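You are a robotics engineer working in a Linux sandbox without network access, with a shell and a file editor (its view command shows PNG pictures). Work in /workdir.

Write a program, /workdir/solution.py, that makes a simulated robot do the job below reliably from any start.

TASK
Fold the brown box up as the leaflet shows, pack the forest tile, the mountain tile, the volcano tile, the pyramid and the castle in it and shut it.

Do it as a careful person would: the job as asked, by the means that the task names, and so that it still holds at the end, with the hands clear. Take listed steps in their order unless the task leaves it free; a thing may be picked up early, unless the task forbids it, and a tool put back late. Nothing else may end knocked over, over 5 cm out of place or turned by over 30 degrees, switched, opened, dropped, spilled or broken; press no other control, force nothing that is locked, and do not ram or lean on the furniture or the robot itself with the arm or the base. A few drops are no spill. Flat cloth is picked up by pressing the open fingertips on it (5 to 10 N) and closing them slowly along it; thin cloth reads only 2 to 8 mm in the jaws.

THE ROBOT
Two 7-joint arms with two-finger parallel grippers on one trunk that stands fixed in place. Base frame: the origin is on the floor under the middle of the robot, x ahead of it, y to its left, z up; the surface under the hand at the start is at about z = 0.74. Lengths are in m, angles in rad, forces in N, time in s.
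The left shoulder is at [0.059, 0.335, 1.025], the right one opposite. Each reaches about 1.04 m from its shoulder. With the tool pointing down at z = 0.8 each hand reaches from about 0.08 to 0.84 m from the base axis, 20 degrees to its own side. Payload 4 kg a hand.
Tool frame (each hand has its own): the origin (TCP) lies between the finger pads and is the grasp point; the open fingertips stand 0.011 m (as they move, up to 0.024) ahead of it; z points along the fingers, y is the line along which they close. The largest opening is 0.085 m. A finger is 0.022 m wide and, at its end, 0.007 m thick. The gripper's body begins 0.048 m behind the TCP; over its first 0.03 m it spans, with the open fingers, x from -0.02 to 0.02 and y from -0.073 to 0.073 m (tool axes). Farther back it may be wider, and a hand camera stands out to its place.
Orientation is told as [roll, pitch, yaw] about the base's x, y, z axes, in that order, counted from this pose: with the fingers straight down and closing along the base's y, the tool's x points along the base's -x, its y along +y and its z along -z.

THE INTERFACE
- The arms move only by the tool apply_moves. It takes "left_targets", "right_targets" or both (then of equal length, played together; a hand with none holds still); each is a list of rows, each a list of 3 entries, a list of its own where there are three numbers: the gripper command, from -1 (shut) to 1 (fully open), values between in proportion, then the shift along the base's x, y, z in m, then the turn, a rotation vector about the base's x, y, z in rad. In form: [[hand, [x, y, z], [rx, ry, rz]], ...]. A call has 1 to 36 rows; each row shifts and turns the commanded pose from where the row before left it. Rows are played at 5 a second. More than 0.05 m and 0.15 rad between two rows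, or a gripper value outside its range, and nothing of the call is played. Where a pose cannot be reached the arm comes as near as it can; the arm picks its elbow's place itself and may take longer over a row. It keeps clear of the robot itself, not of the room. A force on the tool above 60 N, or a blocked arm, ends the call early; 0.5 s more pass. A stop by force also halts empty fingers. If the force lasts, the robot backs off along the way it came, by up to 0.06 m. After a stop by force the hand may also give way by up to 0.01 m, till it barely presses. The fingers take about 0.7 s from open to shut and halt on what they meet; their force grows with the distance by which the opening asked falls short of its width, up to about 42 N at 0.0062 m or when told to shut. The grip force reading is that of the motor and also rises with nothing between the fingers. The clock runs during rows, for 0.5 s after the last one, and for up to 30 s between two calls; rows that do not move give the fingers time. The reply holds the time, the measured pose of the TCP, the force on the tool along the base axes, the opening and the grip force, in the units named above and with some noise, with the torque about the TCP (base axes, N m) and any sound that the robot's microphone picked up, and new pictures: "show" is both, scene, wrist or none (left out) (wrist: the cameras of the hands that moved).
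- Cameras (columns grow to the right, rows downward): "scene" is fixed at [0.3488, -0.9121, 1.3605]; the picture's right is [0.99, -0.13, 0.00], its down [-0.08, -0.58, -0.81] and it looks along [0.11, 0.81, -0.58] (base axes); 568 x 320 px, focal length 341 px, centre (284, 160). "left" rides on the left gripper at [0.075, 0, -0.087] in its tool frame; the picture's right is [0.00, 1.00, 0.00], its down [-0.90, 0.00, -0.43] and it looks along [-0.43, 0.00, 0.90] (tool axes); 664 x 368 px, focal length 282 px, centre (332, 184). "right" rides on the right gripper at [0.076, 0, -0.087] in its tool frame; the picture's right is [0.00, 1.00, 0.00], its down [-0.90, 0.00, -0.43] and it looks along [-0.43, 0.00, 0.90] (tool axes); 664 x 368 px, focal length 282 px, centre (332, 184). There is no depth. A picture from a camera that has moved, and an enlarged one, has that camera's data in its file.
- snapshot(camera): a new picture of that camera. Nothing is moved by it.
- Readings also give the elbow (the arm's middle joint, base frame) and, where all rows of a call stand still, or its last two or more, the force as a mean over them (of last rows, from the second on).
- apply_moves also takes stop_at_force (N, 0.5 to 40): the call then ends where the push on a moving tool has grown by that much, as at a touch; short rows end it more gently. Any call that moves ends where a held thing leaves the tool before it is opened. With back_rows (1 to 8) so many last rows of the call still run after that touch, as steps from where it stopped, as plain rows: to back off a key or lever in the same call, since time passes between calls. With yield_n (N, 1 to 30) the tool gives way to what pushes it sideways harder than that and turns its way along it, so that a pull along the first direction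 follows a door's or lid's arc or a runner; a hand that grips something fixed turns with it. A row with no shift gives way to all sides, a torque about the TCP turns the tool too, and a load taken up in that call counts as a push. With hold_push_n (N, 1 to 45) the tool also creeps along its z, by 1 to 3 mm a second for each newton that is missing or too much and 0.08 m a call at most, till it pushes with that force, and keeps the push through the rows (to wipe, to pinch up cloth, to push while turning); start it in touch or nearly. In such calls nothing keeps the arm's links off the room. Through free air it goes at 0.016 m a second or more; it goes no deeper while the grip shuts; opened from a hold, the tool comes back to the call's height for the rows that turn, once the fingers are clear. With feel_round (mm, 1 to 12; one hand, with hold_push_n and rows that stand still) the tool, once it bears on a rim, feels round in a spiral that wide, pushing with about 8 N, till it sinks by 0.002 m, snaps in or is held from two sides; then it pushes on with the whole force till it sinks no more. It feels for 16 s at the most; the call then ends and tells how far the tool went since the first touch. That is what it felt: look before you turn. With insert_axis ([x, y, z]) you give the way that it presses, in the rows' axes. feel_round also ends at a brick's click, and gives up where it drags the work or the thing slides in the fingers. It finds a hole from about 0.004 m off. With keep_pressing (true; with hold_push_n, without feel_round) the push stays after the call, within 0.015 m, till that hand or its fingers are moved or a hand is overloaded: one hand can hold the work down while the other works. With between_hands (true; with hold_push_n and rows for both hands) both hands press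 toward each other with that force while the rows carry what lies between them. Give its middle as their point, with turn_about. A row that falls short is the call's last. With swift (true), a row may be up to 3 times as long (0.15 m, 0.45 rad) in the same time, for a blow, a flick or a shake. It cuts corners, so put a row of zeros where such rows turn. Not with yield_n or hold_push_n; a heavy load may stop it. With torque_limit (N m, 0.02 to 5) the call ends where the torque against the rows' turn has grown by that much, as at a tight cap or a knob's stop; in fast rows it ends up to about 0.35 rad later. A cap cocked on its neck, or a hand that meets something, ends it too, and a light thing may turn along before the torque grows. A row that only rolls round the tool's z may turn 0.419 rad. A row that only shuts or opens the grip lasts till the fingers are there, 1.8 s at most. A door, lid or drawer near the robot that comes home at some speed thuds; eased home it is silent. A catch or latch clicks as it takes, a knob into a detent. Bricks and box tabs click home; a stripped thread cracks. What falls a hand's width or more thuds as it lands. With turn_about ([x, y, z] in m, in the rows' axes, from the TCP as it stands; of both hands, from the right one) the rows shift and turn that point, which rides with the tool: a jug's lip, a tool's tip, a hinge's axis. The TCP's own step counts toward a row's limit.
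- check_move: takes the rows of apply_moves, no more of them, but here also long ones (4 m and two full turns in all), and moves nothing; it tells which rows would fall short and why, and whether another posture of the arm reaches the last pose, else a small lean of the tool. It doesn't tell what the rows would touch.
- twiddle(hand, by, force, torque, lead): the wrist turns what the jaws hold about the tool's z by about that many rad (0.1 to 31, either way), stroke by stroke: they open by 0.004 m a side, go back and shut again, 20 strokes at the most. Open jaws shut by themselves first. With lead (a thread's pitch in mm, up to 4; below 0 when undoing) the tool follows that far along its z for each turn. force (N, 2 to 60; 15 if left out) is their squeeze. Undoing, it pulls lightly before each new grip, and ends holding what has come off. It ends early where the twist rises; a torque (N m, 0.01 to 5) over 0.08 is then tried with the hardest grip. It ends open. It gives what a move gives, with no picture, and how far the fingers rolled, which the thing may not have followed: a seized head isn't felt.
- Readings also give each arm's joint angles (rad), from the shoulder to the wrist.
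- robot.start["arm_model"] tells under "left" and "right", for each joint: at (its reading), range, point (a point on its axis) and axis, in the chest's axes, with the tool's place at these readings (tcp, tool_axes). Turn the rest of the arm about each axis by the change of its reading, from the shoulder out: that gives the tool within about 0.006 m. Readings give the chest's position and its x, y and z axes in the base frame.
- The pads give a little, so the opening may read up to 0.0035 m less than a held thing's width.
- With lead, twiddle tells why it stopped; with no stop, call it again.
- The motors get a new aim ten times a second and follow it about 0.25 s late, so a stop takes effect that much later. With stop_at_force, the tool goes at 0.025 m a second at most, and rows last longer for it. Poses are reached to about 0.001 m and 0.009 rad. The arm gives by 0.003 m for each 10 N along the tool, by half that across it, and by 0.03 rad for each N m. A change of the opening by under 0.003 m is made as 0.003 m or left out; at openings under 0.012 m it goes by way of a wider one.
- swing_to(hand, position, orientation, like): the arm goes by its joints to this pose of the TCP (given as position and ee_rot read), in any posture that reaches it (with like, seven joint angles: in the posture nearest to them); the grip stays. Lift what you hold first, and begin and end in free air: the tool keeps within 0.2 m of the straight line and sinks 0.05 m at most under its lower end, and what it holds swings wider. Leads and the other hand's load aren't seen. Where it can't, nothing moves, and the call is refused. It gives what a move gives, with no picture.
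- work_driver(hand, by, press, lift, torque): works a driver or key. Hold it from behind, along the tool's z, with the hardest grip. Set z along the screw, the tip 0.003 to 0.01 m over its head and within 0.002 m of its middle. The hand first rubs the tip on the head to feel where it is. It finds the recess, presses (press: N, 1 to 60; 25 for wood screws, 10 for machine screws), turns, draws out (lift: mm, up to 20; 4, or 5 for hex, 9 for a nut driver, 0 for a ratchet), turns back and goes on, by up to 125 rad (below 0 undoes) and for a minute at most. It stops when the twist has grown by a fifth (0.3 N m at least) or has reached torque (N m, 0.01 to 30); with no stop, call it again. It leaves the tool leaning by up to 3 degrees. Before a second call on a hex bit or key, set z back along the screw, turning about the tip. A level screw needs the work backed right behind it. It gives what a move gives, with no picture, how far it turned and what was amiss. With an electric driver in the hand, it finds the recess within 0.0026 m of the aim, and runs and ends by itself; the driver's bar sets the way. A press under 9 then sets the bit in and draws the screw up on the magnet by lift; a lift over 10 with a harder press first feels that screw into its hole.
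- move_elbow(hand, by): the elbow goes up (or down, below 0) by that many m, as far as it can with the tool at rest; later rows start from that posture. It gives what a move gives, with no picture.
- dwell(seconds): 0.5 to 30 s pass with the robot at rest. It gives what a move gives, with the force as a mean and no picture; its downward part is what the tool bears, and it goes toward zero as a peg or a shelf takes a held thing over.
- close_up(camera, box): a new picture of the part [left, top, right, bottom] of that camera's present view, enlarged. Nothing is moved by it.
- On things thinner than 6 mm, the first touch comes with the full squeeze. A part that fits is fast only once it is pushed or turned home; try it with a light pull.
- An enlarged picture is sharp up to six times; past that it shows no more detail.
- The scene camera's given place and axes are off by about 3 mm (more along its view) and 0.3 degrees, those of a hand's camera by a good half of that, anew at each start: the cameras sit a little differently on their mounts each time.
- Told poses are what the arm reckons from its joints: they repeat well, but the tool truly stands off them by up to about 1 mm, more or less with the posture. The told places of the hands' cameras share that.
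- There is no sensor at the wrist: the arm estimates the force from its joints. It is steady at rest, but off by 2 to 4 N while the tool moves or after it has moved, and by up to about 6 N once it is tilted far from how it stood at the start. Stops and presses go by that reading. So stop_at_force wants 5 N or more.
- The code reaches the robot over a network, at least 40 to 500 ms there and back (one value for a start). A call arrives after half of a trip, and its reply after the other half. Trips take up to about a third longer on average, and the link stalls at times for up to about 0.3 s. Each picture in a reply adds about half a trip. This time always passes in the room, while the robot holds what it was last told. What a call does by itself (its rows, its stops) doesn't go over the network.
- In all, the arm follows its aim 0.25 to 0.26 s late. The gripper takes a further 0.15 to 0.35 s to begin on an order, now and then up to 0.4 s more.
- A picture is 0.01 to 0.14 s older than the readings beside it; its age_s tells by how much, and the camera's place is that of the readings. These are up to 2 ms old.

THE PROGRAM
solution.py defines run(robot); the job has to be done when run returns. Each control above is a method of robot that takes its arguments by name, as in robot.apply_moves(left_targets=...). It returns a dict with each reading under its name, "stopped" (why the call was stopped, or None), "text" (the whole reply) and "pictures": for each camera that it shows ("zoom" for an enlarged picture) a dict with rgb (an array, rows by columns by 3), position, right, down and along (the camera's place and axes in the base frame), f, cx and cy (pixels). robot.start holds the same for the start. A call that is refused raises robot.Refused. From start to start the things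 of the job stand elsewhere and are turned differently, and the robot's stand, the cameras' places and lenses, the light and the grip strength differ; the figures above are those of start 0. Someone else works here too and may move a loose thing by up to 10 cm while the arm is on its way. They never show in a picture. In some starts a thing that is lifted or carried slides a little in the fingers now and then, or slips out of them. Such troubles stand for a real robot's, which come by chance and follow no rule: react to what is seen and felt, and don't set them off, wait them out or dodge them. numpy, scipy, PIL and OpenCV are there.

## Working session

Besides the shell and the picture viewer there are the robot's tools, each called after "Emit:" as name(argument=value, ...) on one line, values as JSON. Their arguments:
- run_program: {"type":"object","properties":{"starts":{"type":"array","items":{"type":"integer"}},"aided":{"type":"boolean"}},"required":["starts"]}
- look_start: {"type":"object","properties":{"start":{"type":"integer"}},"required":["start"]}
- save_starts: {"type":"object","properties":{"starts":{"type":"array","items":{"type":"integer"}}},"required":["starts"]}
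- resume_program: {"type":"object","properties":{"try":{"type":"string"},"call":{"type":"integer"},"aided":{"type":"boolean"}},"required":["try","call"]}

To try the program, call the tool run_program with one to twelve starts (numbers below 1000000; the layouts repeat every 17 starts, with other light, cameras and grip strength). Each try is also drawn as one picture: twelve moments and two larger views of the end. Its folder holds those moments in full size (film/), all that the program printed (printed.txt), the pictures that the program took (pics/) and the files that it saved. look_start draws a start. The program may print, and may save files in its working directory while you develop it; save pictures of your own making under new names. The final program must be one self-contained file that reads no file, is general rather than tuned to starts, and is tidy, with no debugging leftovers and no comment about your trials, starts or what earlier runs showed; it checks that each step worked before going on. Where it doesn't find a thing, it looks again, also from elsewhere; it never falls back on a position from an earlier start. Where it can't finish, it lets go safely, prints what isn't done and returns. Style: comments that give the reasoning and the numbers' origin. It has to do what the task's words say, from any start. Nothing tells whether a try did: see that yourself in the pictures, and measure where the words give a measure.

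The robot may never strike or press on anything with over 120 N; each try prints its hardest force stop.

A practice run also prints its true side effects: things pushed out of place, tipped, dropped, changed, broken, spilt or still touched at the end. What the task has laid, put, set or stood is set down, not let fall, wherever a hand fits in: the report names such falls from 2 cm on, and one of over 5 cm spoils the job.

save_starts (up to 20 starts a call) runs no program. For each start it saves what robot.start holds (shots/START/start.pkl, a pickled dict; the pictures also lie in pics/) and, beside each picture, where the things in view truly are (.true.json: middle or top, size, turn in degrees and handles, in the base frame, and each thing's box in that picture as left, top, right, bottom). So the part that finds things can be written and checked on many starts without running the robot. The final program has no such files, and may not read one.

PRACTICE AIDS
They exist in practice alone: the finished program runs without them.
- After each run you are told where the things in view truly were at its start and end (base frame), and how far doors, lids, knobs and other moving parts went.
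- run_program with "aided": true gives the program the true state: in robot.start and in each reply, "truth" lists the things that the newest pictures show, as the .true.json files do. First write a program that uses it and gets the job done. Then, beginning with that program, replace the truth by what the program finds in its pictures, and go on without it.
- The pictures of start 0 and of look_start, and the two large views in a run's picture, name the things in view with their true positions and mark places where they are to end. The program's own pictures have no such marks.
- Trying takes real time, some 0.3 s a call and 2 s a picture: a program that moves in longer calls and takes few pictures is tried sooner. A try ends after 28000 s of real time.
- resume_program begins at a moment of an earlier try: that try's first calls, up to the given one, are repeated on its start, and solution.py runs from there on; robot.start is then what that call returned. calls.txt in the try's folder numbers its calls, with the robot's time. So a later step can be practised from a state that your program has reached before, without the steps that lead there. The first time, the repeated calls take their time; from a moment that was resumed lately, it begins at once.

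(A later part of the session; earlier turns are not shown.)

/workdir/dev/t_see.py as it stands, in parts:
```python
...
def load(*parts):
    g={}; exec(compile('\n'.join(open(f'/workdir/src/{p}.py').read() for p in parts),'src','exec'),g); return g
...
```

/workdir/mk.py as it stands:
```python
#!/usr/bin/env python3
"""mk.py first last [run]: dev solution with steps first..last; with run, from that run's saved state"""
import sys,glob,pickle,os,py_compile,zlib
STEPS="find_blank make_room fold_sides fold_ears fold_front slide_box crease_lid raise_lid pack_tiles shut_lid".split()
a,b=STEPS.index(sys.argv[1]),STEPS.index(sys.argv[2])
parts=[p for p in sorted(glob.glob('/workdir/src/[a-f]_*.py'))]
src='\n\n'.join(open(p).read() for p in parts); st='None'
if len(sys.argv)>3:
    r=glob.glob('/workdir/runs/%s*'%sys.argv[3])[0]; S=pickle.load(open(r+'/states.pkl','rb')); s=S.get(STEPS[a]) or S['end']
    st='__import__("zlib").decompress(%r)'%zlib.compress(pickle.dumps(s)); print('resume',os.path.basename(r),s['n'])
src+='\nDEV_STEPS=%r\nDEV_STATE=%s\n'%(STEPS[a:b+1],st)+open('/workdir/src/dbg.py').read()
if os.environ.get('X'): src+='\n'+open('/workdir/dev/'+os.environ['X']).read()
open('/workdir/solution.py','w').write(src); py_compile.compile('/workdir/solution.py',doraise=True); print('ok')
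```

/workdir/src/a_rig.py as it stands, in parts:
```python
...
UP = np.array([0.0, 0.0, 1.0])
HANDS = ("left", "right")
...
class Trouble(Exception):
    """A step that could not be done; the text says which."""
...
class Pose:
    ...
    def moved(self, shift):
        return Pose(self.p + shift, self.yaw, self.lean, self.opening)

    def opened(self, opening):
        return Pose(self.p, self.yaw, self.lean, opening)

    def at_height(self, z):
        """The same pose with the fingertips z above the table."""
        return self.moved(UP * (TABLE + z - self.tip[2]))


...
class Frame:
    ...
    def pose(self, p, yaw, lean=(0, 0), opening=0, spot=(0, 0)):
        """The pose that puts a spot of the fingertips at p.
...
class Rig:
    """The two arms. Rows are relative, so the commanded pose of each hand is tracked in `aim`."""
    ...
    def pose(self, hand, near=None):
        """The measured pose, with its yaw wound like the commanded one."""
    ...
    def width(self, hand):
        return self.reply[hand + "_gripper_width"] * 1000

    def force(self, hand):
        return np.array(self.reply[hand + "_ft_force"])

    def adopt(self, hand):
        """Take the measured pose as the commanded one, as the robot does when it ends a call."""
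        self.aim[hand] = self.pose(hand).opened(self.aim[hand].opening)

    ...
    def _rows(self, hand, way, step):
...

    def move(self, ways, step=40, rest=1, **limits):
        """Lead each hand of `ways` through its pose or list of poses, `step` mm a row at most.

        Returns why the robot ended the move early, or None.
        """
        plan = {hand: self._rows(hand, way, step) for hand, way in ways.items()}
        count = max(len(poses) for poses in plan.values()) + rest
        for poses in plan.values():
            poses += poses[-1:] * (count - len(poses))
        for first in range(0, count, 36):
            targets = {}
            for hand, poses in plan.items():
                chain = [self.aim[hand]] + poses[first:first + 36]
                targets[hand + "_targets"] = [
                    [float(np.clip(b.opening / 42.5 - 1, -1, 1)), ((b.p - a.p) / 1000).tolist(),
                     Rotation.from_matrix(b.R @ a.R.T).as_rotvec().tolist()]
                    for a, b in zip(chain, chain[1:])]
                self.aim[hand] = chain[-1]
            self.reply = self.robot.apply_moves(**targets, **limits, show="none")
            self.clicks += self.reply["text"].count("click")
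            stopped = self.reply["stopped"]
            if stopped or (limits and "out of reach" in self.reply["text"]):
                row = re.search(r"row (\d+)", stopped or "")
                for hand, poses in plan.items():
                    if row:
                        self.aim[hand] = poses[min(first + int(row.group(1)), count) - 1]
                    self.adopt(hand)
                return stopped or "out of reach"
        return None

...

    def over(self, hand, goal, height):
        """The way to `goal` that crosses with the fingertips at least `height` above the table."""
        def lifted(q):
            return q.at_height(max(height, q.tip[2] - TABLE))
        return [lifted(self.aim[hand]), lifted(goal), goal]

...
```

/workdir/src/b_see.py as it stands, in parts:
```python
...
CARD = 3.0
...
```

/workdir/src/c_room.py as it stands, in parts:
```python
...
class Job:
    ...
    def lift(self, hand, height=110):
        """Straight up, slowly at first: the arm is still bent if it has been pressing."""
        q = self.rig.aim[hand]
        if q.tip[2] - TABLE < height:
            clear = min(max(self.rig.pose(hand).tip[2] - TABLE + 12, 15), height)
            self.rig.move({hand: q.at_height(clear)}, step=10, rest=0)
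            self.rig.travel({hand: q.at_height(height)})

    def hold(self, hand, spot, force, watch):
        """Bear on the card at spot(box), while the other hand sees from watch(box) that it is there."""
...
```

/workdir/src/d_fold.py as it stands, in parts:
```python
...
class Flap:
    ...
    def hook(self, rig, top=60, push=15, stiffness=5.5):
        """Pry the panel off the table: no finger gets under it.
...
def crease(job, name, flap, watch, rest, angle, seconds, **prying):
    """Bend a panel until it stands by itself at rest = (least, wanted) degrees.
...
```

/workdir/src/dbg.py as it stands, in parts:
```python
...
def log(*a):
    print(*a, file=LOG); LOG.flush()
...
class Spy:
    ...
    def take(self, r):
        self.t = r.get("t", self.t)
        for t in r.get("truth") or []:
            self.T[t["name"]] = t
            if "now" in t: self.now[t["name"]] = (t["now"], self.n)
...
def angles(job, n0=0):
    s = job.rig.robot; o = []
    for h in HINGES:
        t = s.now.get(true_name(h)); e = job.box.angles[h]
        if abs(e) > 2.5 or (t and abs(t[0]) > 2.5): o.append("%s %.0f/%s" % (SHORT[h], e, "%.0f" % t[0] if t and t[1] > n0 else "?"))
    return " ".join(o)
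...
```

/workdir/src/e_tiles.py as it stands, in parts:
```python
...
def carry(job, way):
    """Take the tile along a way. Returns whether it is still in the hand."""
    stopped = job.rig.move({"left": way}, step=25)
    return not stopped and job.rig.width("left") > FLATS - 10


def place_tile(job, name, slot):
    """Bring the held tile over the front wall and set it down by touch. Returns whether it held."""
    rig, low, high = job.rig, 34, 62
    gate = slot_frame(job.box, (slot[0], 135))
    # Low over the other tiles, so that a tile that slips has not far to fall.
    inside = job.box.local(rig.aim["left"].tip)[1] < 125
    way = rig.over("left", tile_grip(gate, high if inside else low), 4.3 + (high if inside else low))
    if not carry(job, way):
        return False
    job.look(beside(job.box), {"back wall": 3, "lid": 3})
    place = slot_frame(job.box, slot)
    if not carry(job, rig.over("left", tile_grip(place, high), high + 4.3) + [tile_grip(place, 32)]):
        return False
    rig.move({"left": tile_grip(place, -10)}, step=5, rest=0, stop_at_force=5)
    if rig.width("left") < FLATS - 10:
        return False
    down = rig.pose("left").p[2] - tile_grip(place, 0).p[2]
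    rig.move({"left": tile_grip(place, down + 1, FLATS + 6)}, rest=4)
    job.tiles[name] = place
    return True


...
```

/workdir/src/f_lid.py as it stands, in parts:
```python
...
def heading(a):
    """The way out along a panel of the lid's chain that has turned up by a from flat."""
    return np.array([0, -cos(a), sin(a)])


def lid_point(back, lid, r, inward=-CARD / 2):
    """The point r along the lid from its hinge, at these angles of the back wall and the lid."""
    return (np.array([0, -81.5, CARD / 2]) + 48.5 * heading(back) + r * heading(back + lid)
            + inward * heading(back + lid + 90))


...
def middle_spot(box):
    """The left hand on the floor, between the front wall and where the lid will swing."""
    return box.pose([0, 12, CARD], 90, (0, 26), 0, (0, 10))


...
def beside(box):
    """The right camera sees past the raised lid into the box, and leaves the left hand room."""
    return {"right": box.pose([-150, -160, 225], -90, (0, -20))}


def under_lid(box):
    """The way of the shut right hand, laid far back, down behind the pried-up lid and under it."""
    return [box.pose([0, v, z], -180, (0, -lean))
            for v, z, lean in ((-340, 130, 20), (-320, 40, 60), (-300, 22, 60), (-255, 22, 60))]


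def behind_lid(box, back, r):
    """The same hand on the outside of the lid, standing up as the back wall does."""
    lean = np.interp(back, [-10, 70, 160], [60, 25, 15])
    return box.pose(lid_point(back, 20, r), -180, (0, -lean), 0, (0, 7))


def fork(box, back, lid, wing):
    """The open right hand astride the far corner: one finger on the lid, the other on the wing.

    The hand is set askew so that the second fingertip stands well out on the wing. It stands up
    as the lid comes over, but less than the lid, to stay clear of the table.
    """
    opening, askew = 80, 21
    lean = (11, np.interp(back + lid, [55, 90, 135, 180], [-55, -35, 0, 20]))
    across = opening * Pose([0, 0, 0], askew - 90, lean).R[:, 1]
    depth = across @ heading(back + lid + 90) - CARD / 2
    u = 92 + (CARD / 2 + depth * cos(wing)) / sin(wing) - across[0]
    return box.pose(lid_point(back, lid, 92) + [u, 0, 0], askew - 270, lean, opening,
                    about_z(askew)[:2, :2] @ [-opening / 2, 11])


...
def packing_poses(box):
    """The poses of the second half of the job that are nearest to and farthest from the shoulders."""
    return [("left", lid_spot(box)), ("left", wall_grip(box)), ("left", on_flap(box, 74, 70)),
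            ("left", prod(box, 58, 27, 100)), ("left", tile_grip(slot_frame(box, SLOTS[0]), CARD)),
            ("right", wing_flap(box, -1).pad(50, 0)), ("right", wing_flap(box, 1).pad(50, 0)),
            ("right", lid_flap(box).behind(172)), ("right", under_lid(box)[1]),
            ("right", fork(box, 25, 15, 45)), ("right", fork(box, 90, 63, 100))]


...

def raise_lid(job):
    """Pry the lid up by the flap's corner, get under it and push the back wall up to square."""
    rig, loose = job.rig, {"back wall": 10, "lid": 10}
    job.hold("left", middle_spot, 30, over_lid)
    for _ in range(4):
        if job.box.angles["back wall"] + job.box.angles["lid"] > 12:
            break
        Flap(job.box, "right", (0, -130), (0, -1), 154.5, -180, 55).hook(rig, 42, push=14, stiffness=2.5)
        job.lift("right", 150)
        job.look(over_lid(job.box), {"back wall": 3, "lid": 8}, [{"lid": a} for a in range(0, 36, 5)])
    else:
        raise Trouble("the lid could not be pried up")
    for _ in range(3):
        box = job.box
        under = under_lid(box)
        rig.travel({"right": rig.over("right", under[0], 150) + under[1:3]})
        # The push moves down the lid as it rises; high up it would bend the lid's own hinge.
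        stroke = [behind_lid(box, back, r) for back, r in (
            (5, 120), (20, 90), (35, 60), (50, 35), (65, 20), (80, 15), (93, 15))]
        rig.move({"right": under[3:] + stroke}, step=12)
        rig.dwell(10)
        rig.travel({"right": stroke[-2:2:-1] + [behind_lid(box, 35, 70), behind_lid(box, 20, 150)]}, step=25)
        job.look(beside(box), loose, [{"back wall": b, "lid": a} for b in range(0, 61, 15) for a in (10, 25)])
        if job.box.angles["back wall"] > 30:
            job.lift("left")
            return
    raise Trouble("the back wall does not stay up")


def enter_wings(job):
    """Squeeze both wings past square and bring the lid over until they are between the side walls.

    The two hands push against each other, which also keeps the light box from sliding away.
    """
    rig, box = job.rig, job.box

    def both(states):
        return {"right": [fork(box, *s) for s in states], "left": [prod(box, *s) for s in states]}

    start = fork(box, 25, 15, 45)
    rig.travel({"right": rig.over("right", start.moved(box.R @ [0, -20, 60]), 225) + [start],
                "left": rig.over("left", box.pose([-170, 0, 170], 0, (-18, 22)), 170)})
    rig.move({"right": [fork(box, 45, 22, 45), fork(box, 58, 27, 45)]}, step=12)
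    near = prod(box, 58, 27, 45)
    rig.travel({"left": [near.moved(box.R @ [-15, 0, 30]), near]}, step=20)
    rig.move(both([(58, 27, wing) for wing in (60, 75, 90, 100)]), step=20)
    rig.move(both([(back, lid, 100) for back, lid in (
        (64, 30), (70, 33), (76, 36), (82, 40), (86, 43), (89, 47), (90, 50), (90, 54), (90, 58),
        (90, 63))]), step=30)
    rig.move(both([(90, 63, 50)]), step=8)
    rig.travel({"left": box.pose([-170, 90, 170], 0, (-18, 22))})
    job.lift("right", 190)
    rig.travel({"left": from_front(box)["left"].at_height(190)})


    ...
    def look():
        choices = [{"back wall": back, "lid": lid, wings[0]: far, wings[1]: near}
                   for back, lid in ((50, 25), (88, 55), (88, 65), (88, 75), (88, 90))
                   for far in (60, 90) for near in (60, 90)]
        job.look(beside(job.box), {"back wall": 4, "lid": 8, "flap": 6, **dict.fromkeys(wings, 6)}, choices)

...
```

```bash
cd /workdir && ./L 057
```

```text
== slide_box #150 t=368
  look #153 [ 541.5 -228.3   -0.8] err [-0.5  0.7  0.2]
     #156 l F[-4.4  1.5  9.8] e[ 2.2 -1.   9.2] w0.0
     #156 r F[ 0.  -0.5 10.6] e[1.5 0.7 6.5] w0.0
     #157 l F[-3.1 -4.2  8.9] e[ 1.4 -2.7  9.3] w0.0
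     #157 r F[ 0.1 -3.4  9.4] e[ 1.3 -2.4  6.4] w0.0
  look #160 [ 549.  -169.4   -0.1] err [ 0.   0.6 -0.1]
  look #163 [ 549.2 -169.5   -0.1] err [ 0.2  0.5 -0.1]
     #166 l F[-3.3 -0.5  6.4] e[ 2.  -0.2  8.5] w0.0
     #166 r F[-0.1  1.   9.3] e[1.9 1.5 6.2] w0.0
     #167 l F[-0.9 -4.2  6.5] e[ 1.2 -2.8  8.5] w0.0
     #167 r F[ 0.2 -4.9  9.4] e[ 1.9 -2.7  6.1] w0.0
  look #170 [ 549.5 -156.5    0.1] err [-0.5  0.5  0.1]
== crease_lid #170 t=399
  look #173 [ 550.  -156.7    0.1] err [0.  0.3 0.1]
     #176 l F[-4.7  0.7 24.2] e[ 5.9 -5.6 29. ] w0.0
  look #177 [ 550.4 -156.9   -0. ] err [ 0.4  0.1 -0. ]
     #179 r F[14.4 -0.4  6.2] e[8.8 1.5 7.7] w62.5
     #180 r F[10.7 -0.1  5.3] e[8.4 0.9 8.7] w62.2
     #184 r F[ 6.1  3.  -0.5] e[2.9 2.7 2.8] w61.1
     #185 r F[5.1 3.9 1.9] e[3.3 3.7 3.7] w61.1
  look #190 [ 550.3 -157.5   -0.1] err [ 0.3 -0.5 -0.1] fW 55/54
     #192 r F[-10.1   1.4   7.2] e[-7.9 -0.2  0.7] w62.2
     #193 r F[-11.    2.1   4.9] e[-8.5 -0.7 -0. ] w62.2
     #194 r F[-11.6  -0.9   6. ] e[-7.8 -1.1  0.3] w62.2
  look #203 [ 552.6 -157.4    0.4] err [ 0.6 -0.4 -0.6] fW 55/54 nW 55/53
     #205 r F[ -0.1 -10.7  10.3] e[ 2.  -9.8  5.4] w48.1
     #206 r F[  0.9 -14.1   5.2] e[  1. -12.   3.] w48.5
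     #207 r F[  0.5 -12.    9.8] e[ 3.  -9.9  5.7] w48.1
  look #215 [ 552.7 -155.3    0.4] err [ 0.7  0.7 -0.6] flap 97/95 fW 54/54 nW 54/53
== raise_lid #219 t=519
  look #221 [ 547.3 -151.4    0.2] err [ 0.3 -0.4  0.2] flap 98/95 fW 54/? nW 54/?
     #224 l F[-4.   2.  26.8] e[ 7.5 -3.9 23.4] w0.0
  look #226 [ 547.1 -151.7    0.2] err [ 0.1 -0.7  0.2] flap 98/95 fW 54/? nW 54/?
     #228 r F[  0.8 -11.1   9.3] e[ 2.4 -8.2  4.7] w57.0
     #229 r F[  1.1 -12.7   6.2] e[  1.8 -10.1   3.3] w57.0
     #230 r F[ 0.  -9.7  6.6] e[ 2.  -7.9  4.1] w57.0
  look #235 [ 547.2 -151.7    0.1] err [ 0.2 -0.7  0.1] lid 10/10 flap 98/95 fW 54/? nW 54/?
     #236 r F[1.2 0.6 0.3] e[ 0.6  0.4 -2.7] w54.8
     #238 r F[ -0.1 -10.3   9.2] e[ 1.7 -8.3  5.1] w56.2
     #239 r F[  0.2 -13.1   5.8] e[  1.1 -10.6   3.2] w56.2
   #240 stopped in row 3 (right hand): the held thing left the tool; the commanded pose is now the measured one
  look #245 [ 547.9 -144.5   -0.3] err [ 0.9 -0.5 -0.3] lid 6/6 flap 98/95 fW 54/? nW 54/?
     #247 r F[ 0.5 -7.7  8.9] e[ 1.8 -6.6  4.8] w56.2
     #248 r F[ 1.2 -7.8  8. ] e[ 1.3 -5.7  3.9] w56.2
   #249 stopped in row 2 (right hand): the held thing left the tool; the commanded pose is now the measured one
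  look #257 [ 548.6 -121.4   -0.6] err [ 0.6 -1.4 -0.6] lid 7/5 flap 98/95 fW 54/? nW 54/?
     #259 r F[ 0.6 -6.8 10.6] e[ 0.9 -7.3  4.5] w56.2
   #260 stopped in row 3 (right hand): the held thing left the tool; the commanded pose is now the measured one
     #262 r F[ 0.3 -3.2  6. ] e[ 1.7 -2.5  2.6] w55.5
     #263 r F[ 0.4 -4.9  5.8] e[ 1.4 -2.1  2.8] w55.5
      fit 0.00
  look #269 [550.8 -93.8  -0.9] err [ 0.8 -1.8  0.1] lid 9/5 flap 98/95 fW 54/? nW 54/?
Traceback (most recent call last):
  File "solution.py", line 1586, in run
  File "solution.py", line 1389, in raise_lid
<run_path>.Trouble: the lid could not be pried up

FAILED in raise_lid #269 Trouble('the lid could not be pried up')
```

```bash
cd /workdir && python3 - <<'E'
import pickle,numpy as np
R=pickle.load(open('runs/057_start47/views.pkl','rb'))
for r in R[-8:]: print(r['n'],r['reply']['left_ft_force'],r['reply']['left_position'],r['reply']['right_ft_force'])
E
grep -h "STOP\|stopped" runs/0[345]*/printed.txt | sort | uniq -c | sort -rn | cut -c1-200 | head -20
```

```text
203 [-0.6, -1.3, 23.1] [0.553, -0.3071, 0.763] [0.6, 0.2, 0.3]
215 [-1.4, 1.3, 23.7] [0.5528, -0.3058, 0.763] [0.4, -0.5, 0.7]
221 [-2.9, -2.1, -1.3] [0.5543, -0.1405, 0.8362] [1.3, -0.4, -0.2]
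226 [-4.2, 1.8, 27.1] [0.5485, -0.1366, 0.7685] [0.9, -1.0, 1.0]
235 [-4.2, 1.9, 27.2] [0.5486, -0.1364, 0.7685] [0.4, 0.3, 1.3]
245 [-2.8, -2.6, 0.8] [0.5491, -0.1358, 0.7692] [0.6, 0.5, -0.1]
257 [-2.8, -2.7, -1.4] [0.5488, -0.1355, 0.7693] [0.1, 0.3, -0.6]
269 [-2.6, -1.9, -0.2] [0.5488, -0.1353, 0.7693] [0.9, -0.7, 0.3]
      1   STOP stopped in row 6 (right hand): the held thing left the tool; the comma
      1   STOP stopped in row 4 (right hand): the held thing left the tool; the commanded pose is now the measured one
      1   STOP stopped in row 4 (right hand): the force on the tool passed its limit 
      1   STOP stopped in row 4 (right hand): the force on the tool changed by as much as was asked; the commanded pose now lies on the row's line, as far along as the tool got
      1   STOP stopped in row 3 (right hand): the force on the tool changed by as much as was asked; the commanded pose now lies on the row's line, as far along as the tool got
      1   STOP stopped in row 13 (right hand): the force on the tool changed by as much as was asked; the commanded pose now lies on the row's line, as far along as the tool got
      1   STOP stopped in row 12 (left hand): the held thing left the tool; the commanded pose is now the measured one
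      1   STOP stopped in row 10 (left hand): the arm was blocked (hand on something 
      1     if 'passed its limit' in r['stopped']: raise RuntimeError('force')
```

```bash
cd /workdir && python3 - <<'E'
def sub(path, old, new, count=1):
    s=open(path).read(); assert s.count(old)>=1,(path,old); open(path,'w').write(s.replace(old,new,count))
p='src/a_rig.py'
s=open(p).read()
a=s.index('    def move(self'); b=s.index('    def over(')
s=s[:a]+'''    def move(self, ways, step=40, rest=1, carrying=False, **limits):
        """Lead each hand of `ways` through its pose or list of poses, `step` mm a row at most.

        Returns why the robot ended the move early, or None.
        """
        plan = {hand: self._rows(hand, way, step) for hand, way in ways.items()}
        count = max(len(poses) for poses in plan.values()) + rest
        for poses in plan.values():
            poses += poses[-1:] * (count - len(poses))
        for first in range(0, count, 36):
            targets = {}
            for hand, poses in plan.items():
                chain = [self.aim[hand]] + poses[first:first + 36]
                targets[hand + "_targets"] = [
                    [float(np.clip(b.opening / 42.5 - 1, -1, 1)), ((b.p - a.p) / 1000).tolist(),
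                     Rotation.from_matrix(b.R @ a.R.T).as_rotvec().tolist()]
                    for a, b in zip(chain, chain[1:])]
                self.aim[hand] = chain[-1]
            self.reply = self.robot.apply_moves(**targets, **limits, show="none")
            self.clicks += self.reply["text"].count("click")
            stopped = self.reply["stopped"] or ""
            if stopped or (limits and "out of reach" in self.reply["text"]):
                row = re.search(r"row (\\d+)", stopped)
                at = min(first + (int(row.group(1)) if row else 36), count) - 1
                for hand, poses in plan.items():
                    self.aim[hand] = poses[at]
                    self.adopt(hand)
                for hand in set(HANDS) - set(plan):
                    self._press_on(hand)
                if carrying or "left the tool" not in stopped:
                    return stopped or "out of reach"
                # Card that slides off the fingers, as it is meant to, reads as a lost load.
                return self.move({hand: poses[at:] for hand, poses in plan.items()}, step, 0, **limits)
        return None

    def _press_on(self, hand):
        """A stop takes the push out of both arms: give it back to one that was holding the card."""
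        wanted = self.aim[hand]
        bent = np.linalg.norm(self.pose(hand).p - wanted.p)
        if bent > 5 and np.linalg.norm(self.force(hand)) < 0.4 * bent:
            self.adopt(hand)
            self.move({hand: wanted}, step=6)

    def travel(self, ways, step=40, rest=0):
        """A move that ends in free air, where the hand has to arrive as told."""
        goals = {hand: way if isinstance(way, Pose) else way[-1] for hand, way in ways.items()}
        for _ in range(3):
            stopped = self.move(ways, step, rest)
            if stopped:
                raise Trouble("a hand ran into something: " + stopped)
            misses = {hand: np.linalg.norm(self.pose(hand).p - q.p) for hand, q in goals.items()}
            ways = {hand: goals[hand] for hand in goals if misses[hand] > 2.5}
            if not ways:
                return
            if max(np.linalg.norm(self.force(hand)) for hand in ways) > 14:
                raise Trouble("a hand is caught on something")
            for hand in ways:
                self.adopt(hand)
        if max(misses.values()) > 15:
            raise Trouble("a hand did not get where it was sent")

'''+s[b:]
open(p,'w').write(s)
p='src/f_lid.py'
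sub(p,'''    """The way of the shut right hand, laid far back, down behind the pried-up lid and under it."""
    return [box.pose([0, v, z], -180, (0, -lean))
            for v, z, lean in ((-340, 130, 20), (-320, 40, 60), (-300, 22, 60), (-255, 22, 60))]
''','''    """The way of the shut right hand, laid back, down behind the pried-up lid and under its end."""
    return [box.pose([0, v, z], -180, (0, -lean))
            for v, z, lean in ((-320, 130, 20), (-310, 40, 42), (-298, 10, 42), (-270, 10, 42), (-255, 38, 50))]
''')
sub(p,'''job.box.angles["lid"] > 12:''','''job.box.angles["lid"] > 7.5:''')
sub(p,'.hook(rig, 42, push=14, stiffness=2.5)','.hook(rig, 50, push=13, stiffness=2.5)')
sub('src/e_tiles.py','job.rig.move({"left": way}, step=25)','job.rig.move({"left": way}, step=25, carrying=True)')
sub('src/e_tiles.py','step=5, rest=0, stop_at_force=5)','step=5, rest=0, carrying=True, stop_at_force=5)')
E
./mk.py raise_lid shut_lid 057_start47
```

```text
resume 057_start47 219
ok
```

Emit:
resume_program(try="057_start47", call=219, aided=true)

```text
start 47: the program ran to its end; ended at 843 s after 136 calls; force stops 0; side effects: none; picture: runs/058_start47/film.png
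truly, at the start (base frame, m): brown box middle [0.548, -0.238, 0.741], turned 178.0 degrees; forest tile middle [0.51, 0.067, 0.756], turned 163.0 degrees; brown box inside top [0.548, -0.24, 0.743], turned 178.0 degrees; mountain tile middle [0.591, 0.041, 0.756], turned 163.0 degrees; volcano tile middle [0.672, 0.016, 0.756], turned 163.0 degrees; pyramid middle [0.572, 0.131, 0.756], turned 163.0 degrees; castle middle [0.657, 0.104, 0.756], turned 163.0 degrees; tile board middle [0.603, 0.08, 0.743], turned -107.0 degrees; brown box right front ear middle [0.431, -0.127, 0.741], turned to -0.0 degrees (shut 90.0, open 0.0); brown box right side middle [0.427, -0.234, 0.741], turned to 0.0 degrees (shut 90.0, open 0.0); brown box front wall middle [0.552, -0.132, 0.741], turned to -0.0 degrees (shut 90.0, open 0.0); brown box wall top middle [0.553, -0.104, 0.741], turned to -0.0 degrees (shut 90.0, open 0.0); brown box right back ear middle [0.424, -0.34, 0.741], turned to 0.0 degrees (shut 90.0, open 0.0); brown box inner wall middle [0.553, -0.077, 0.741], turned to -0.0 degrees (shut 90.0, open 0.0); brown box back wall middle [0.545, -0.345, 0.741], turned to -0.0 degrees (shut 90.0, open 0.0); flannel middle [0.776, 0.3, 0.756], its own corners [[0.892, 0.35, 0.741], [0.828, 0.267, 0.741], [0.698, 0.231, 0.741], [0.702, 0.381, 0.741]], 33% lying open
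truly, at the end (base frame, m): brown box middle [0.543, -0.098, 0.742], turned -177.0 degrees; forest tile middle [0.582, -0.138, 0.753], turned 151.0 degrees; brown box inside top [0.543, -0.099, 0.743], turned -177.0 degrees; mountain tile middle [0.507, -0.142, 0.753], turned 153.0 degrees; volcano tile middle [0.542, -0.1, 0.754], turned 154.0 degrees; pyramid middle [0.577, -0.055, 0.753], turned 152.0 degrees; castle middle [0.503, -0.062, 0.753], turned 152.0 degrees; brown box wall top middle [0.539, -0.019, 0.791], turned to 81.9 degrees (shut 90.0, open 0.0); brown box inner wall middle [0.539, -0.023, 0.767], turned to 97.2 degrees (shut 90.0, open 0.0); brown box right side middle [0.446, -0.103, 0.766], turned to 88.9 degrees (shut 90.0, open 0.0); brown box left side middle [0.638, -0.092, 0.766], turned to 91.5 degrees (shut 90.0, open 0.0); brown box right back ear middle [0.478, -0.182, 0.766], turned to 85.5 degrees (shut 90.0, open 0.0); tile board middle [0.604, 0.079, 0.743], turned -107.0 degrees; brown box left back ear middle [0.615, -0.174, 0.765], turned to 85.6 degrees (shut 90.0, open 0.0); brown box back wall middle [0.549, -0.204, 0.742], turned to -0.0 degrees (shut 90.0, open 0.0); brown box lid flap middle [0.553, -0.283, 0.884], turned to 95.6 degrees (shut 90.0, open 0.0)
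truly, parts that move: brown box right front ear turns from 90 (shut) to 0 (open) degrees: -0 at the start, -0 to -0 on the way, -0 at the end; brown box right side turns from 90 (shut) to 0 (open) degrees: 0 at the start, 0 to 89 on the way, 88.9 at the end; brown box front wall turns from 90 (shut) to 0 (open) degrees: -0 at the start, -0 to 89.5 on the way, 89.5 at the end; brown box wall top turns from 90 (shut) to 0 (open) degrees: -0 at the start, -0 to 82.6 on the way, 81.9 at the end; brown box right back ear turns from 90 (shut) to 0 (open) degrees: 0 at the start, 0 to 85.8 on the way, 85.5 at the end; brown box inner wall turns from 90 (shut) to 0 (open) degrees: -0 at the start, -0 to 97.2 on the way, 97.2 at the end; brown box back wall turns from 90 (shut) to 0 (open) degrees: -0 at the start, -0.1 to 11.3 on the way, -0 at the end; brown box left front ear turns from 90 (shut) to 0 (open) degrees: 89.6 at the start, 89.6 to 89.6 on the way, 89.6 at the end
FAILED in shut_lid #355 Trouble('the box is not to be seen')
```

```bash
cd /workdir && ./L 058
```

```text
== raise_lid #219 t=519
  look #221 [ 547.2 -151.3    0.2] err [ 0.2 -0.3  0.2] flap 98/? fW 54/? nW 54/?
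     #224 l F[-5.9  0.9 27.2] e[ 7.7 -3.8 23.4] w0.0
  look #226 [ 547.  -151.3    0.2] err [ 0.  -0.3  0.2] flap 98/? fW 54/? nW 54/?
     #228 r F[ 1.  -8.5  9.6] e[ 1.5 -8.2  4.5] w57.0
     #229 r F[  0.4 -12.1   6.5] e[  1.  -10.4   2.8] w57.0
     #230 r F[ 2.  -8.5  8.9] e[ 1.6 -8.1  3.3] w56.2
  look #235 [ 547.  -151.     0.1] err [0.  0.  0.1] lid 13/? flap 98/95 fW 54/? nW 54/?
     #237 r F[ 1.1 -4.8  2.3] e[ 0.8 -3.3 -0.7] w0.0
      fit 0.75
      fit 0.00
  look #241 [ 547.2 -149.5    0. ] err [0.2 1.5 0. ] bw 45/0 lid 22/? flap 97/? fW 54/? nW 54/?
== pack_tiles #243 t=592
  hex #245 l | for 0.13 -2,5 2 z16 | mou 0.11 -2,1 2 z16 | vol 0.18 -2,0 -3 z16 | pyr 0.11 -2,-0 2 z16 | cas 0.17 -0,-0 2 z16 
  hex #247 l | for 0.14 -2,-2 2 z16 | mou 0.14 -2,-2 2 z16 | pyr 0.06 -0,-2 2 z16 | cas 0.07 -4,-3 -8 z16 
   #249 stopped in row 12 (left hand): the force on the tool changed by as much as was asked; the commanded pose now lies on the row's line, as far along as the tool got
      fit 0.75
      fit 0.00
  look #253 [ 543.5 -146.8    0.2] err [ 0.5  1.2 -0.8] bw 44/? lid 21/68 flap 97/95 fW 54/? nW 54/47
   #255 stopped in row 8 (left hand): the force on the tool changed by as much as was asked; the commanded pose now lies on the row's line, as far along as the tool got
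  hex #261 l | mou 0.12 0,0 2 z16 | vol 0.18 0,-0 2 z16 | pyr 0.18 -0,0 2 z16 | cas 0.06 0,-2 2 z16 
   #263 stopped in row 12 (left hand): the force on the tool changed by as much as was asked; the commanded pose now lies on the row's line, as far along as the tool got
      fit 0.76
      fit 0.76
  look #269 [ 542.9 -146.9    0.2] err [-0.1  1.1 -0.8] bw 45/? lid 21/? flap 97/95 fW 54/? nW 54/47
   #271 stopped in row 9 (left hand): the force on the tool changed by as much as was asked; the commanded pose now lies on the row's line, as far along as the tool got
  hex #277 l | mou 0.03 150,315 0 z13 | vol 0.15 0,-0 -3 z16 | cas 0.17 0,0 2 z16 
   #279 stopped in row 13 (left hand): the force on the tool changed by as much as was asked; the commanded pose now lies on the row's line, as far along as the tool got
      fit 0.76
      fit 0.75
  look #283 [ 542.7 -147.     0.3] err [-0.3  1.  -0.7] bw 45/? lid 21/? flap 97/95 fW 54/? nW 54/47
   #285 stopped in row 8 (left hand): the force on the tool changed by as much as was asked; the commanded pose now lies on the row's line, as far along as the tool got
  hex #291 l | pyr 0.15 -0,-2 2 z16 | cas 0.18 -1,-2 2 z16 
   #293 stopped in row 12 (left hand): the force on the tool changed by as much as was asked; the commanded pose now lies on the row's line, as far along as the tool got
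      fit 0.76
      fit 0.76
  look #297 [ 542.6 -147.     0.2] err [-0.4  1.  -0.8] bw 45/? lid 21/68 flap 97/95 fW 54/? nW 54/47
   #299 stopped in row 8 (left hand): the force on the tool changed by as much as was asked; the commanded pose now lies on the row's line, as far along as the tool got
  hex #305 l | cas 0.19 -1,0 2 z16 
   #307 stopped in row 13 (left hand): the force on the tool changed by as much as was asked; the commanded pose now lies on the row's line, as far along as the tool got
      fit 0.76
      fit 0.76
  look #311 [ 542.7 -147.     0.2] err [-0.3  1.  -0.8] bw 45/? lid 21/68 flap 97/95 fW 54/? nW 54/47
   #313 stopped in row 8 (left hand): the force on the tool changed by as much as was asked; the commanded pose now lies on the row's line, as far along as the tool got
== shut_lid #317 t=743
      fit 0.75
      fit 0.76
  look #318 [ 542.8 -147.     0.2] err [-0.2  1.  -0.8] bw 45/? lid 20/68 flap 96/95 fW 54/? nW 54/47
     #323 r F[-1.3 -6.2 18. ] e[ 2.2 -3.7 11.8] w84.0
     #324 r F[-3.4 -1.2 10.7] e[-1.   0.9  6.8] w83.6
   #326 stopped in row 2 (right hand): the held thing left the tool; the commanded pose is now the measured one
      fit 0.37
      fit 0.61
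  look #332 [ 548.7 -192.3    3. ] err [  5.7 -94.3   0. ] bw 89/? lid 91/73 flap 96/95 fW 90/? nW 90/42
   #334 stopped in row 5 (right hand): the force on the tool changed by as much as was asked; the commanded pose now lies on the row's line, as far along as the tool got
      fit 0.00
      fit 0.00
      fit 0.69
      fit 0.69
  look #341 [ 547.5 -167.6    2.9] err [  4.5 -69.6  -0.1] bw 88/? lid 90/73 flap 96/95 fW 60/43 nW 90/42
     #349 r F[ 1.7 -0.3  0.7] e[ 3.  -0.5 -0.3] w0.0
      fit 0.00
      fit 0.00
      fit 0.00
      fit 0.00
      fit 0.48
      fit 0.00
  look #355 [ 547.5 -167.6    2.9] err [  4.5 -69.6  -0.1] bw 88/-0 lid 90/? flap 96/96 fW 60/? nW 90/42
Traceback (most recent call last):
  File "solution.py", line 1590, in run
  File "solution.py", line 1485, in shut_lid
  File "solution.py", line 1471, in look
  File "solution.py", line 1537, in look
  File "solution.py", line 729, in look
<run_path>.Trouble: the box is not to be seen

FAILED in shut_lid #355 Trouble('the box is not to be seen')
```

```bash
cd /workdir && grep -n "lid edge\|lid up\|ANG back\|ANG rest" runs/047*/printed.txt | tail -8 | cut -c1-200; grep -n -A8 "^def back_up" runs/047*/solution.py | cut -c1-200; head -3 runs/048*/calls.txt; grep -n "lid\|bw" runs/038*/printed.txt runs/041*/printed.txt| tail -12 | cut -c1-200; python3 dev/v.py 058 241,318 1 2
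```

```text
10:   ANG rest lbe=86 llw=58 ls=89 rbe=86 rs=89 ([0.464, -0.167, 0.742], 180.0, 0)
17:   ANG rest iw=95 lbe=86 llw=58 ls=89 rbe=86 rlw=55 rs=89 wt=84 ([0.465, -0.167, 0.742], 180.0, 0)
24:   ANG rest lbe=86 lf=91 llw=58 ls=89 rbe=86 rlw=55 rs=89 ([0.465, -0.167, 0.742], 180.0, 0)
27:  lid edge [-0.6 -9.4  3.6]
28:  lid up [ 0.4 -8.4  5.1]   ANG  fw=89 iw=95 lf=91 lid=40 ls=89 rbe=86 rfe=90 rs=89 wt=84 ([0.464, -0.166, 0.741], 180.0, 0)
29:   ANG rest fw=89 iw=95 lbe=86 lf=91 ls=89 rbe=86 rfe=90 rs=89 wt=84 ([0.464, -0.166, 0.741], 180.0, 0)
30:[-1.  -2.5 -1.6]   ANG back bw=69 fw=89 iw=95 lf=91 lid=45 ls=89 rfe=90 rs=89 wt=84 ([0.464, -0.166, 0.741], 180.0, 0)
31:   ANG rest fw=89 iw=95 lbe=86 lf=91 lid=21 ls=89 rbe=86 rfe=90 rs=89 wt=84 ([0.464, -0.166, 0.741], 180.0, 0)
270:def back_up(s,l=18,t=4):
271-    s.go(right=[s.P([0,-330,130],-180,(0,-20),0),s.P([0,-320,40],-180,(0,-60),0),s.P([0,-300,18],-180,(0,-60),0),s.P([0,-255,18],-180,(0,-60),0)])
272-    s.go(right=[pushpt(s,b,l) for b in (5,20,40,55,70,90)],step=15,show='scene'); print(s.F('right'),end=''); s.ang('back')
273-    s.robot.dwell(seconds=t)
274-    s.go(right=[pushpt(s,b,l) for b in (70,50,30,15)],step=25,show='scene'); s.ang('rest')
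275-SLOTS=[(37,-46),(-37,-46),(0,-4),(37,38),(-37,38)]
276-TILES=['forest tile','mountain tile','volcano tile','pyramid','castle']
277-def tile(s,name,slot,lean=12):
278-    t=s.T[name]; c=np.array(t['centre'][:2]); yaw=90+(t['yaw']-90+30)%60-30
1 7.8 s apply_moves
2 9.9 s apply_moves
3 11.7 s apply_moves
runs/038_start0/printed.txt:13:   ANG  bw=57 iw=95 lbe=87 lf=80 lid=7 llw=90 ls=89 rlw=88 rs=89 ([0.465, -0.02, 0.741], 179.0, 0)
runs/041_start0/printed.txt:23:   ANG rest bw=42 fw=89 iw=95 lbe=86 lf=87 lid=7 ls=89 rbe=86 rs=89 wt=84 ([0.465, -0.161, 0.741], 180.0, 0)
runs/041_start0/printed.txt:24:   ANG rest fw=89 iw=95 lbe=86 lf=87 lfe=90 lid=6 ls=89 rbe=86 rs=89 wt=84 ([0.462, -0.158, 0.741], 180.0, 0)
241 right [-0.7 -0.2  0.6 -0.1 -0.   0.3] [ 547.4 -149.5    0. ] 0.75 [0.547, -0.151, 0.741]
318 right [-0.7 -0.2  0.6 -0.1 -0.   0.3] [ 542.8 -147.     0.2] 0.75 [0.543, -0.148, 0.741]
```

View /workdir/pics/m.png

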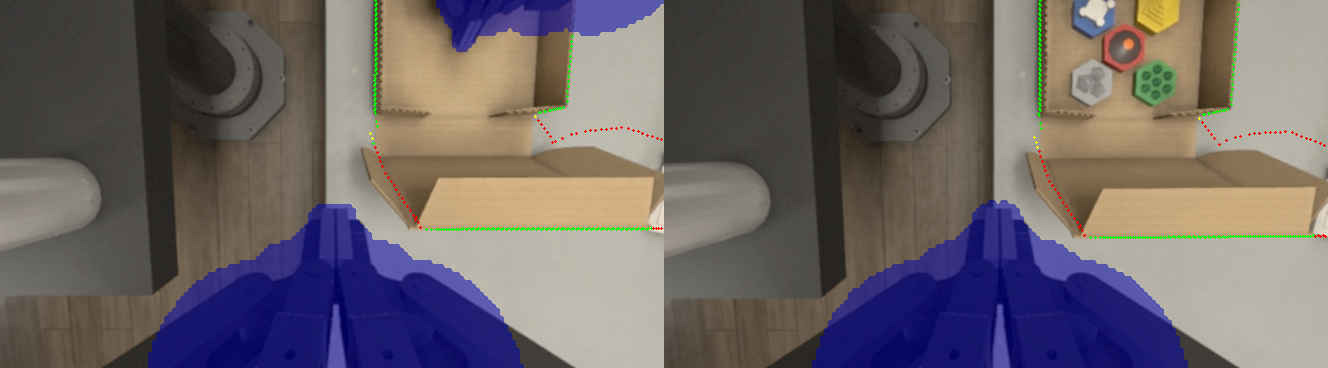

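```bash
cd /workdir && python3 - <<'E'
def sub(path, old, new, count=1):
    s=open(path).read(); assert s.count(old)>=1,(path,old); open(path,'w').write(s.replace(old,new,count))
p='src/f_lid.py'
s=open(p).read()
a=s.index('def under_lid'); b=s.index('def fork')
s=s[:a]+'''def under_lid(box):
    """The way of the shut right hand, laid back, down behind the pried-up lid and in under it."""
    return [box.pose([0, v, z], -180, (0, -lean)) for v, z, lean in (
        (-320, 130, 20), (-310, 40, 42), (-298, 10, 42), (-270, 10, 42), (-245, 16, 55), (-195, 16, 55))]


def behind_lid(box, radius, angle, lean):
    """The same hand, placed round the back wall's hinge."""
    return box.pose(np.array([0, -81.5, 0]) + radius * heading(angle), -180, (0, -lean))


'''+s[b:]
a=s.index('    for _ in range(3):\n        box = job.box\n        under'); b=s.index('        if job.box.angles["back wall"] > 30:')
s=s[:a]+'''    for _ in range(3):
        box = job.box
        under = under_lid(box)
        rig.travel({"right": rig.over("right", under[0], 150) + under[1:3]})
        # Until the wall's crease has given way the hand keeps its distance from that hinge, so that
        # friction pulls the lid straight; sliding inward, it would bend only the lid's own crease.
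        stroke = [behind_lid(box, *q) for q in (
            (116, 15, 55), (118, 25, 55), (118, 35, 53), (116, 45, 50), (108, 55, 45), (95, 64, 38),
            (80, 72, 30), (68, 80, 25), (65, 90, 22))]
        rig.move({"right": under[3:] + stroke}, step=12)
        rig.dwell(10)
        rig.travel({"right": [behind_lid(box, *q) for q in ((70, 65, 28), (90, 42, 35), (200, 35, 40))]},
                   step=25)
        job.look(beside(box), loose,
                 [{"back wall": b, "lid": a} for b in range(0, 61, 15) for a in range(10, 71, 15)])
'''+s[b:]
s=s.replace('box.pose([-150, -160, 225], -90, (0, -20))','box.pose([-150, -140, 225], -90, (0, -33))')
open(p,'w').write(s)
E
cat > dev/x1.py <<'E'
_dw = Rig.dwell
def dwell(self, s):
    _dw(self, s); r = self.robot; r.take(r.r.snapshot(camera="scene")); r.n += 1
    log("   dwell", {k[10:]: v[0] for k, v in r.now.items() if v[1] >= r.n - 1 and ("lid" in k or "back wall" in k)}, self.force("right"))
Rig.dwell = dwell
E
X=x1.py ./mk.py raise_lid raise_lid 057_start47
```

```text
resume 057_start47 219
ok
```

Emit:
resume_program(try="057_start47", call=219, aided=true)

```text
start 47: the program ran to its end; ended at 587 s after 24 calls; force stops 2, the hardest at 65 N; side effects: tile box is still touched; tile box flap is still touched; picture: runs/059_start47/film.png
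truly, at the start (base frame, m): brown box middle [0.548, -0.238, 0.741], turned 178.0 degrees; forest tile middle [0.51, 0.067, 0.756], turned 163.0 degrees; brown box inside top [0.548, -0.24, 0.743], turned 178.0 degrees; mountain tile middle [0.591, 0.041, 0.756], turned 163.0 degrees; volcano tile middle [0.672, 0.016, 0.756], turned 163.0 degrees; pyramid middle [0.572, 0.131, 0.756], turned 163.0 degrees; castle middle [0.657, 0.104, 0.756], turned 163.0 degrees; tile board middle [0.603, 0.08, 0.743], turned -107.0 degrees; brown box right front ear middle [0.431, -0.127, 0.741], turned to -0.0 degrees (shut 90.0, open 0.0); brown box right side middle [0.427, -0.234, 0.741], turned to 0.0 degrees (shut 90.0, open 0.0); brown box front wall middle [0.552, -0.132, 0.741], turned to -0.0 degrees (shut 90.0, open 0.0); brown box wall top middle [0.553, -0.104, 0.741], turned to -0.0 degrees (shut 90.0, open 0.0); brown box right back ear middle [0.424, -0.34, 0.741], turned to 0.0 degrees (shut 90.0, open 0.0); brown box inner wall middle [0.553, -0.077, 0.741], turned to -0.0 degrees (shut 90.0, open 0.0); brown box back wall middle [0.545, -0.345, 0.741], turned to -0.0 degrees (shut 90.0, open 0.0); flannel middle [0.776, 0.3, 0.756], its own corners [[0.892, 0.35, 0.741], [0.828, 0.267, 0.741], [0.698, 0.231, 0.741], [0.702, 0.381, 0.741]], 33% lying open
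truly, at the end (base frame, m): brown box middle [0.553, -0.09, 0.741], turned -179.0 degrees; forest tile middle [0.511, 0.07, 0.756], turned 165.0 degrees; volcano tile middle [0.674, 0.023, 0.756], turned 164.0 degrees; pyramid middle [0.571, 0.135, 0.756], turned 164.0 degrees; castle middle [0.657, 0.11, 0.756], turned 164.0 degrees; brown box lid flap middle [0.556, -0.292, 0.877], turned to 97.5 degrees (shut 90.0, open 0.0); brown box lid middle [0.556, -0.265, 0.805], turned to 53.3 degrees (shut 90.0, open 0.0); brown box back wall middle [0.555, -0.197, 0.742], turned to 1.3 degrees (shut 90.0, open 0.0); brown box left back ear middle [0.624, -0.17, 0.766], turned to 85.1 degrees (shut 90.0, open 0.0); brown box left side middle [0.65, -0.089, 0.766], turned to 88.8 degrees (shut 90.0, open 0.0); brown box right side middle [0.456, -0.092, 0.766], turned to 88.8 degrees (shut 90.0, open 0.0); brown box inner wall middle [0.552, -0.016, 0.767], turned to 96.9 degrees (shut 90.0, open 0.0); brown box wall top middle [0.552, -0.012, 0.791], turned to 82.2 degrees (shut 90.0, open 0.0); brown box right lid wing middle [0.452, -0.256, 0.816], turned to 53.0 degrees (shut 90.0, open 0.0); brown box left lid wing middle [0.659, -0.253, 0.816], turned to 53.5 degrees (shut 90.0, open 0.0); brown box left front ear middle [0.619, -0.011, 0.767], turned to 89.6 degrees (shut 90.0, open 0.0)
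truly, parts that move: brown box right front ear turns from 90 (shut) to 0 (open) degrees: -0 at the start, -0 to -0 on the way, -0 at the end; brown box right side turns from 90 (shut) to 0 (open) degrees: 0 at the start, 0 to 88.8 on the way, 88.8 at the end; brown box front wall turns from 90 (shut) to 0 (open) degrees: -0 at the start, -0 to -0 on the way, -0 at the end; brown box wall top turns from 90 (shut) to 0 (open) degrees: -0 at the start, -0 to 82.3 on the way, 82.2 at the end; brown box right back ear turns from 90 (shut) to 0 (open) degrees: 0 at the start, 0 to 85.7 on the way, 85 at the end; brown box inner wall turns from 90 (shut) to 0 (open) degrees: -0 at the start, -0 to 96.9 on the way, 96.9 at the end; brown box back wall turns from 90 (shut) to 0 (open) degrees: -0 at the start, -0 to 1.3 on the way, 1.3 at the end; brown box lid turns from 90 (shut) to 0 (open) degrees: 0 at the start, -0.1 to 53.8 on the way, 53.3 at the end
FAILED in raise_lid #243 Trouble('a hand ran into something: stopped in row 7 (right hand): the force on the tool passed its limit at 65 N (the readings are from after the stop); the commanded pose is now the measured one')
```

```bash
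cd /workdir && ./L 059
```

```text
== raise_lid #219 t=519
  look #221 [ 547.4 -151.5    0.2] err [ 0.4 -0.5  0.2] flap 98/95 fW 54/54 nW 54/?
     #224 l F[-5.5  0.1 27.2] e[ 7.2 -4.  23.1] w0.0
  look #226 [ 547.3 -151.3    0.2] err [ 0.3 -0.3  0.2] flap 98/95 fW 54/? nW 54/53
     #228 r F[-0.8 -7.9  9.7] e[ 1.9 -8.4  4.8] w57.0
     #229 r F[ -0.2 -10.9   6.2] e[  1.2 -10.7   3. ] w57.0
     #230 r F[ 2.1 -8.4  9.3] e[ 1.7 -7.6  3.5] w56.2
  look #236 [ 547.1 -151.3   -0. ] err [ 0.1 -0.3 -0. ] lid 13/14 flap 98/95 fW 54/54 nW 54/?
   #238 stopped in row 11 (left hand): the force on the tool passed its limit at 60 N (the readings are from after the stop); the commanded pose is now the measured one
     #239 l F[-0.8  9.  27.9] e[12.2  3.3 23.2] w0.0
   dwell {'back wall': 0.1, 'lid': 20.0, 'lid flap': 95.2, 'right lid wing': 53.0, 'left lid wing': 53.5} [ 0.9 -1.3  1.1]
   #242 stopped in row 7 (right hand): the force on the tool passed its limit at 65 N (the readings are from after the stop); the commanded pose is now the measured one
     #243 l F[ 0.4 14.5 31.5] e[13.6  5.9 23.2] w0.0
     #243 r F[ 0.8 -1.9  3. ] e[-1.2 -2.7 -0.8] w0.0
Traceback (most recent call last):
  File "solution.py", line 1593, in run
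  File "solution.py", line 1404, in raise_lid
               step=25)
               ^^^^^^^^
  File "solution.py", line 228, in travel
<run_path>.Trouble: a hand ran into something: stopped in row 7 (right hand): the force on the tool passed its limit at 65 N (the readings are from after the stop); the commanded pose is now the measu

FAILED in raise_lid #243 Trouble('a hand ran into something: stopped in row 7 (right hand): the force on the tool passed its limit at 65 N (the readings are from after the stop); the commanded pose is
```

```bash
cd /workdir && python3 - <<'E'
p='src/f_lid.py'
s=open(p).read()
a=s.index('def under_lid'); b=s.index('def fork')
s=s[:a]+'''def flap_grip(box, back, lid, pull=0, opening=0):
    """The right hand astride the flap, aimed `pull` beyond the lid's end."""
    a = back + lid + min(box.angles["flap"], 100) - 3
    return box.pose(lid_point(back, lid, 153 + pull, 0) + 14 * heading(a), -180, (0, a - 90), opening)


def behind_lid(box, back, r, lid=18):
    """The shut right hand on the outside of the lid, laid back so that only its tip touches."""
    return box.pose(lid_point(back, lid, r), -180, (0, -52), 0, (0, 7))


'''+s[b:]
a=s.index('def raise_lid'); b=s.index('def enter_wings')
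s=s[:a]+'''def start_hinges(job):
    """Break the creases of the lid and of the back wall, with the flap as a handle.

    Pushed toward its hinge as it is lifted, the lid bends there; pulled, it takes the wall along.
    """
    rig = job.rig

    def grip(*args):
        return flap_grip(job.box, *args)

    rig.travel({"right": rig.over("right", grip(0, 0, 0, 40).at_height(60), 100)})
    if not rig.move({"right": grip(0, 0, 0, 40)}, step=20, rest=0, stop_at_force=10):
        rig.move({"right": grip(0, 0)}, rest=3)
        if 0.8 < rig.width("right") < 6:
            rig.move({"right": [grip(0, lid, -7) for lid in range(4, 45, 5)]
                      + [grip(12, 30, 0), grip(25, 15, 3), grip(38, 8, 4)]}, step=12)
            rig.dwell(3)
            rig.move({"right": [grip(26, 11, 1), grip(14, 14)]}, step=12, rest=0)
        rig.move({"right": rig.aim["right"].opened(40)}, rest=3)
    q = rig.aim["right"]
    rig.travel({"right": q.moved(-60 * q.R[:, 2])})


def raise_lid(job):
    """Bring the back wall up to square; it springs back to where the tiles still pass the lid."""
    rig, loose = job.rig, {"back wall": 10, "lid": 10}
    choices = [{"back wall": b, "lid": a} for b in range(0, 61, 15) for a in range(0, 61, 15)]
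    job.hold("left", middle_spot, 30, over_lid)
    for _ in range(5):
        box = job.box
        if box.angles["back wall"] + box.angles["lid"] < 12:
            start_hinges(job)
        else:
            rig.travel({"right": rig.over("right", behind_lid(box, 0, 190, 8), 235)})
            # Lift by the lid's end, then slide down it, where the push no longer bends its hinge.
            stroke = [behind_lid(box, 0, 130, 8)] + [behind_lid(box, back, r) for back, r in (
                (5, 130), (20, 130), (35, 130), (50, 130), (62, 125), (68, 70), (75, 25), (82, 15), (93, 15))]
            if not rig.move({"right": stroke}, step=12, stop_at_force=20):
                rig.dwell(10)
            back = box.R @ [0, -1, 0]
            rig.travel({"right": [rig.aim["right"].moved(s * back + UP * z) for s, z in ((50, -10), (160, 40))]},
                       step=25)
        job.look(beside(box), loose, choices)
        if job.box.angles["back wall"] > 32:
            job.lift("left")
            return
    raise Trouble("the back wall does not stay up")


'''+s[b:]
s=s.replace('("right", under_lid(box)[1])','("right", behind_lid(box, 0, 190, 8))')
s=s.replace('box.pose([0, 12, CARD], 90, (0, 26), 0, (0, 10))','box.pose([0, 12, CARD], 180, (0, 26), 0, (0, 5))')
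open(p,'w').write(s)
E
X=x1.py ./mk.py raise_lid shut_lid 057_start47
```

```text
resume 057_start47 219
ok
```

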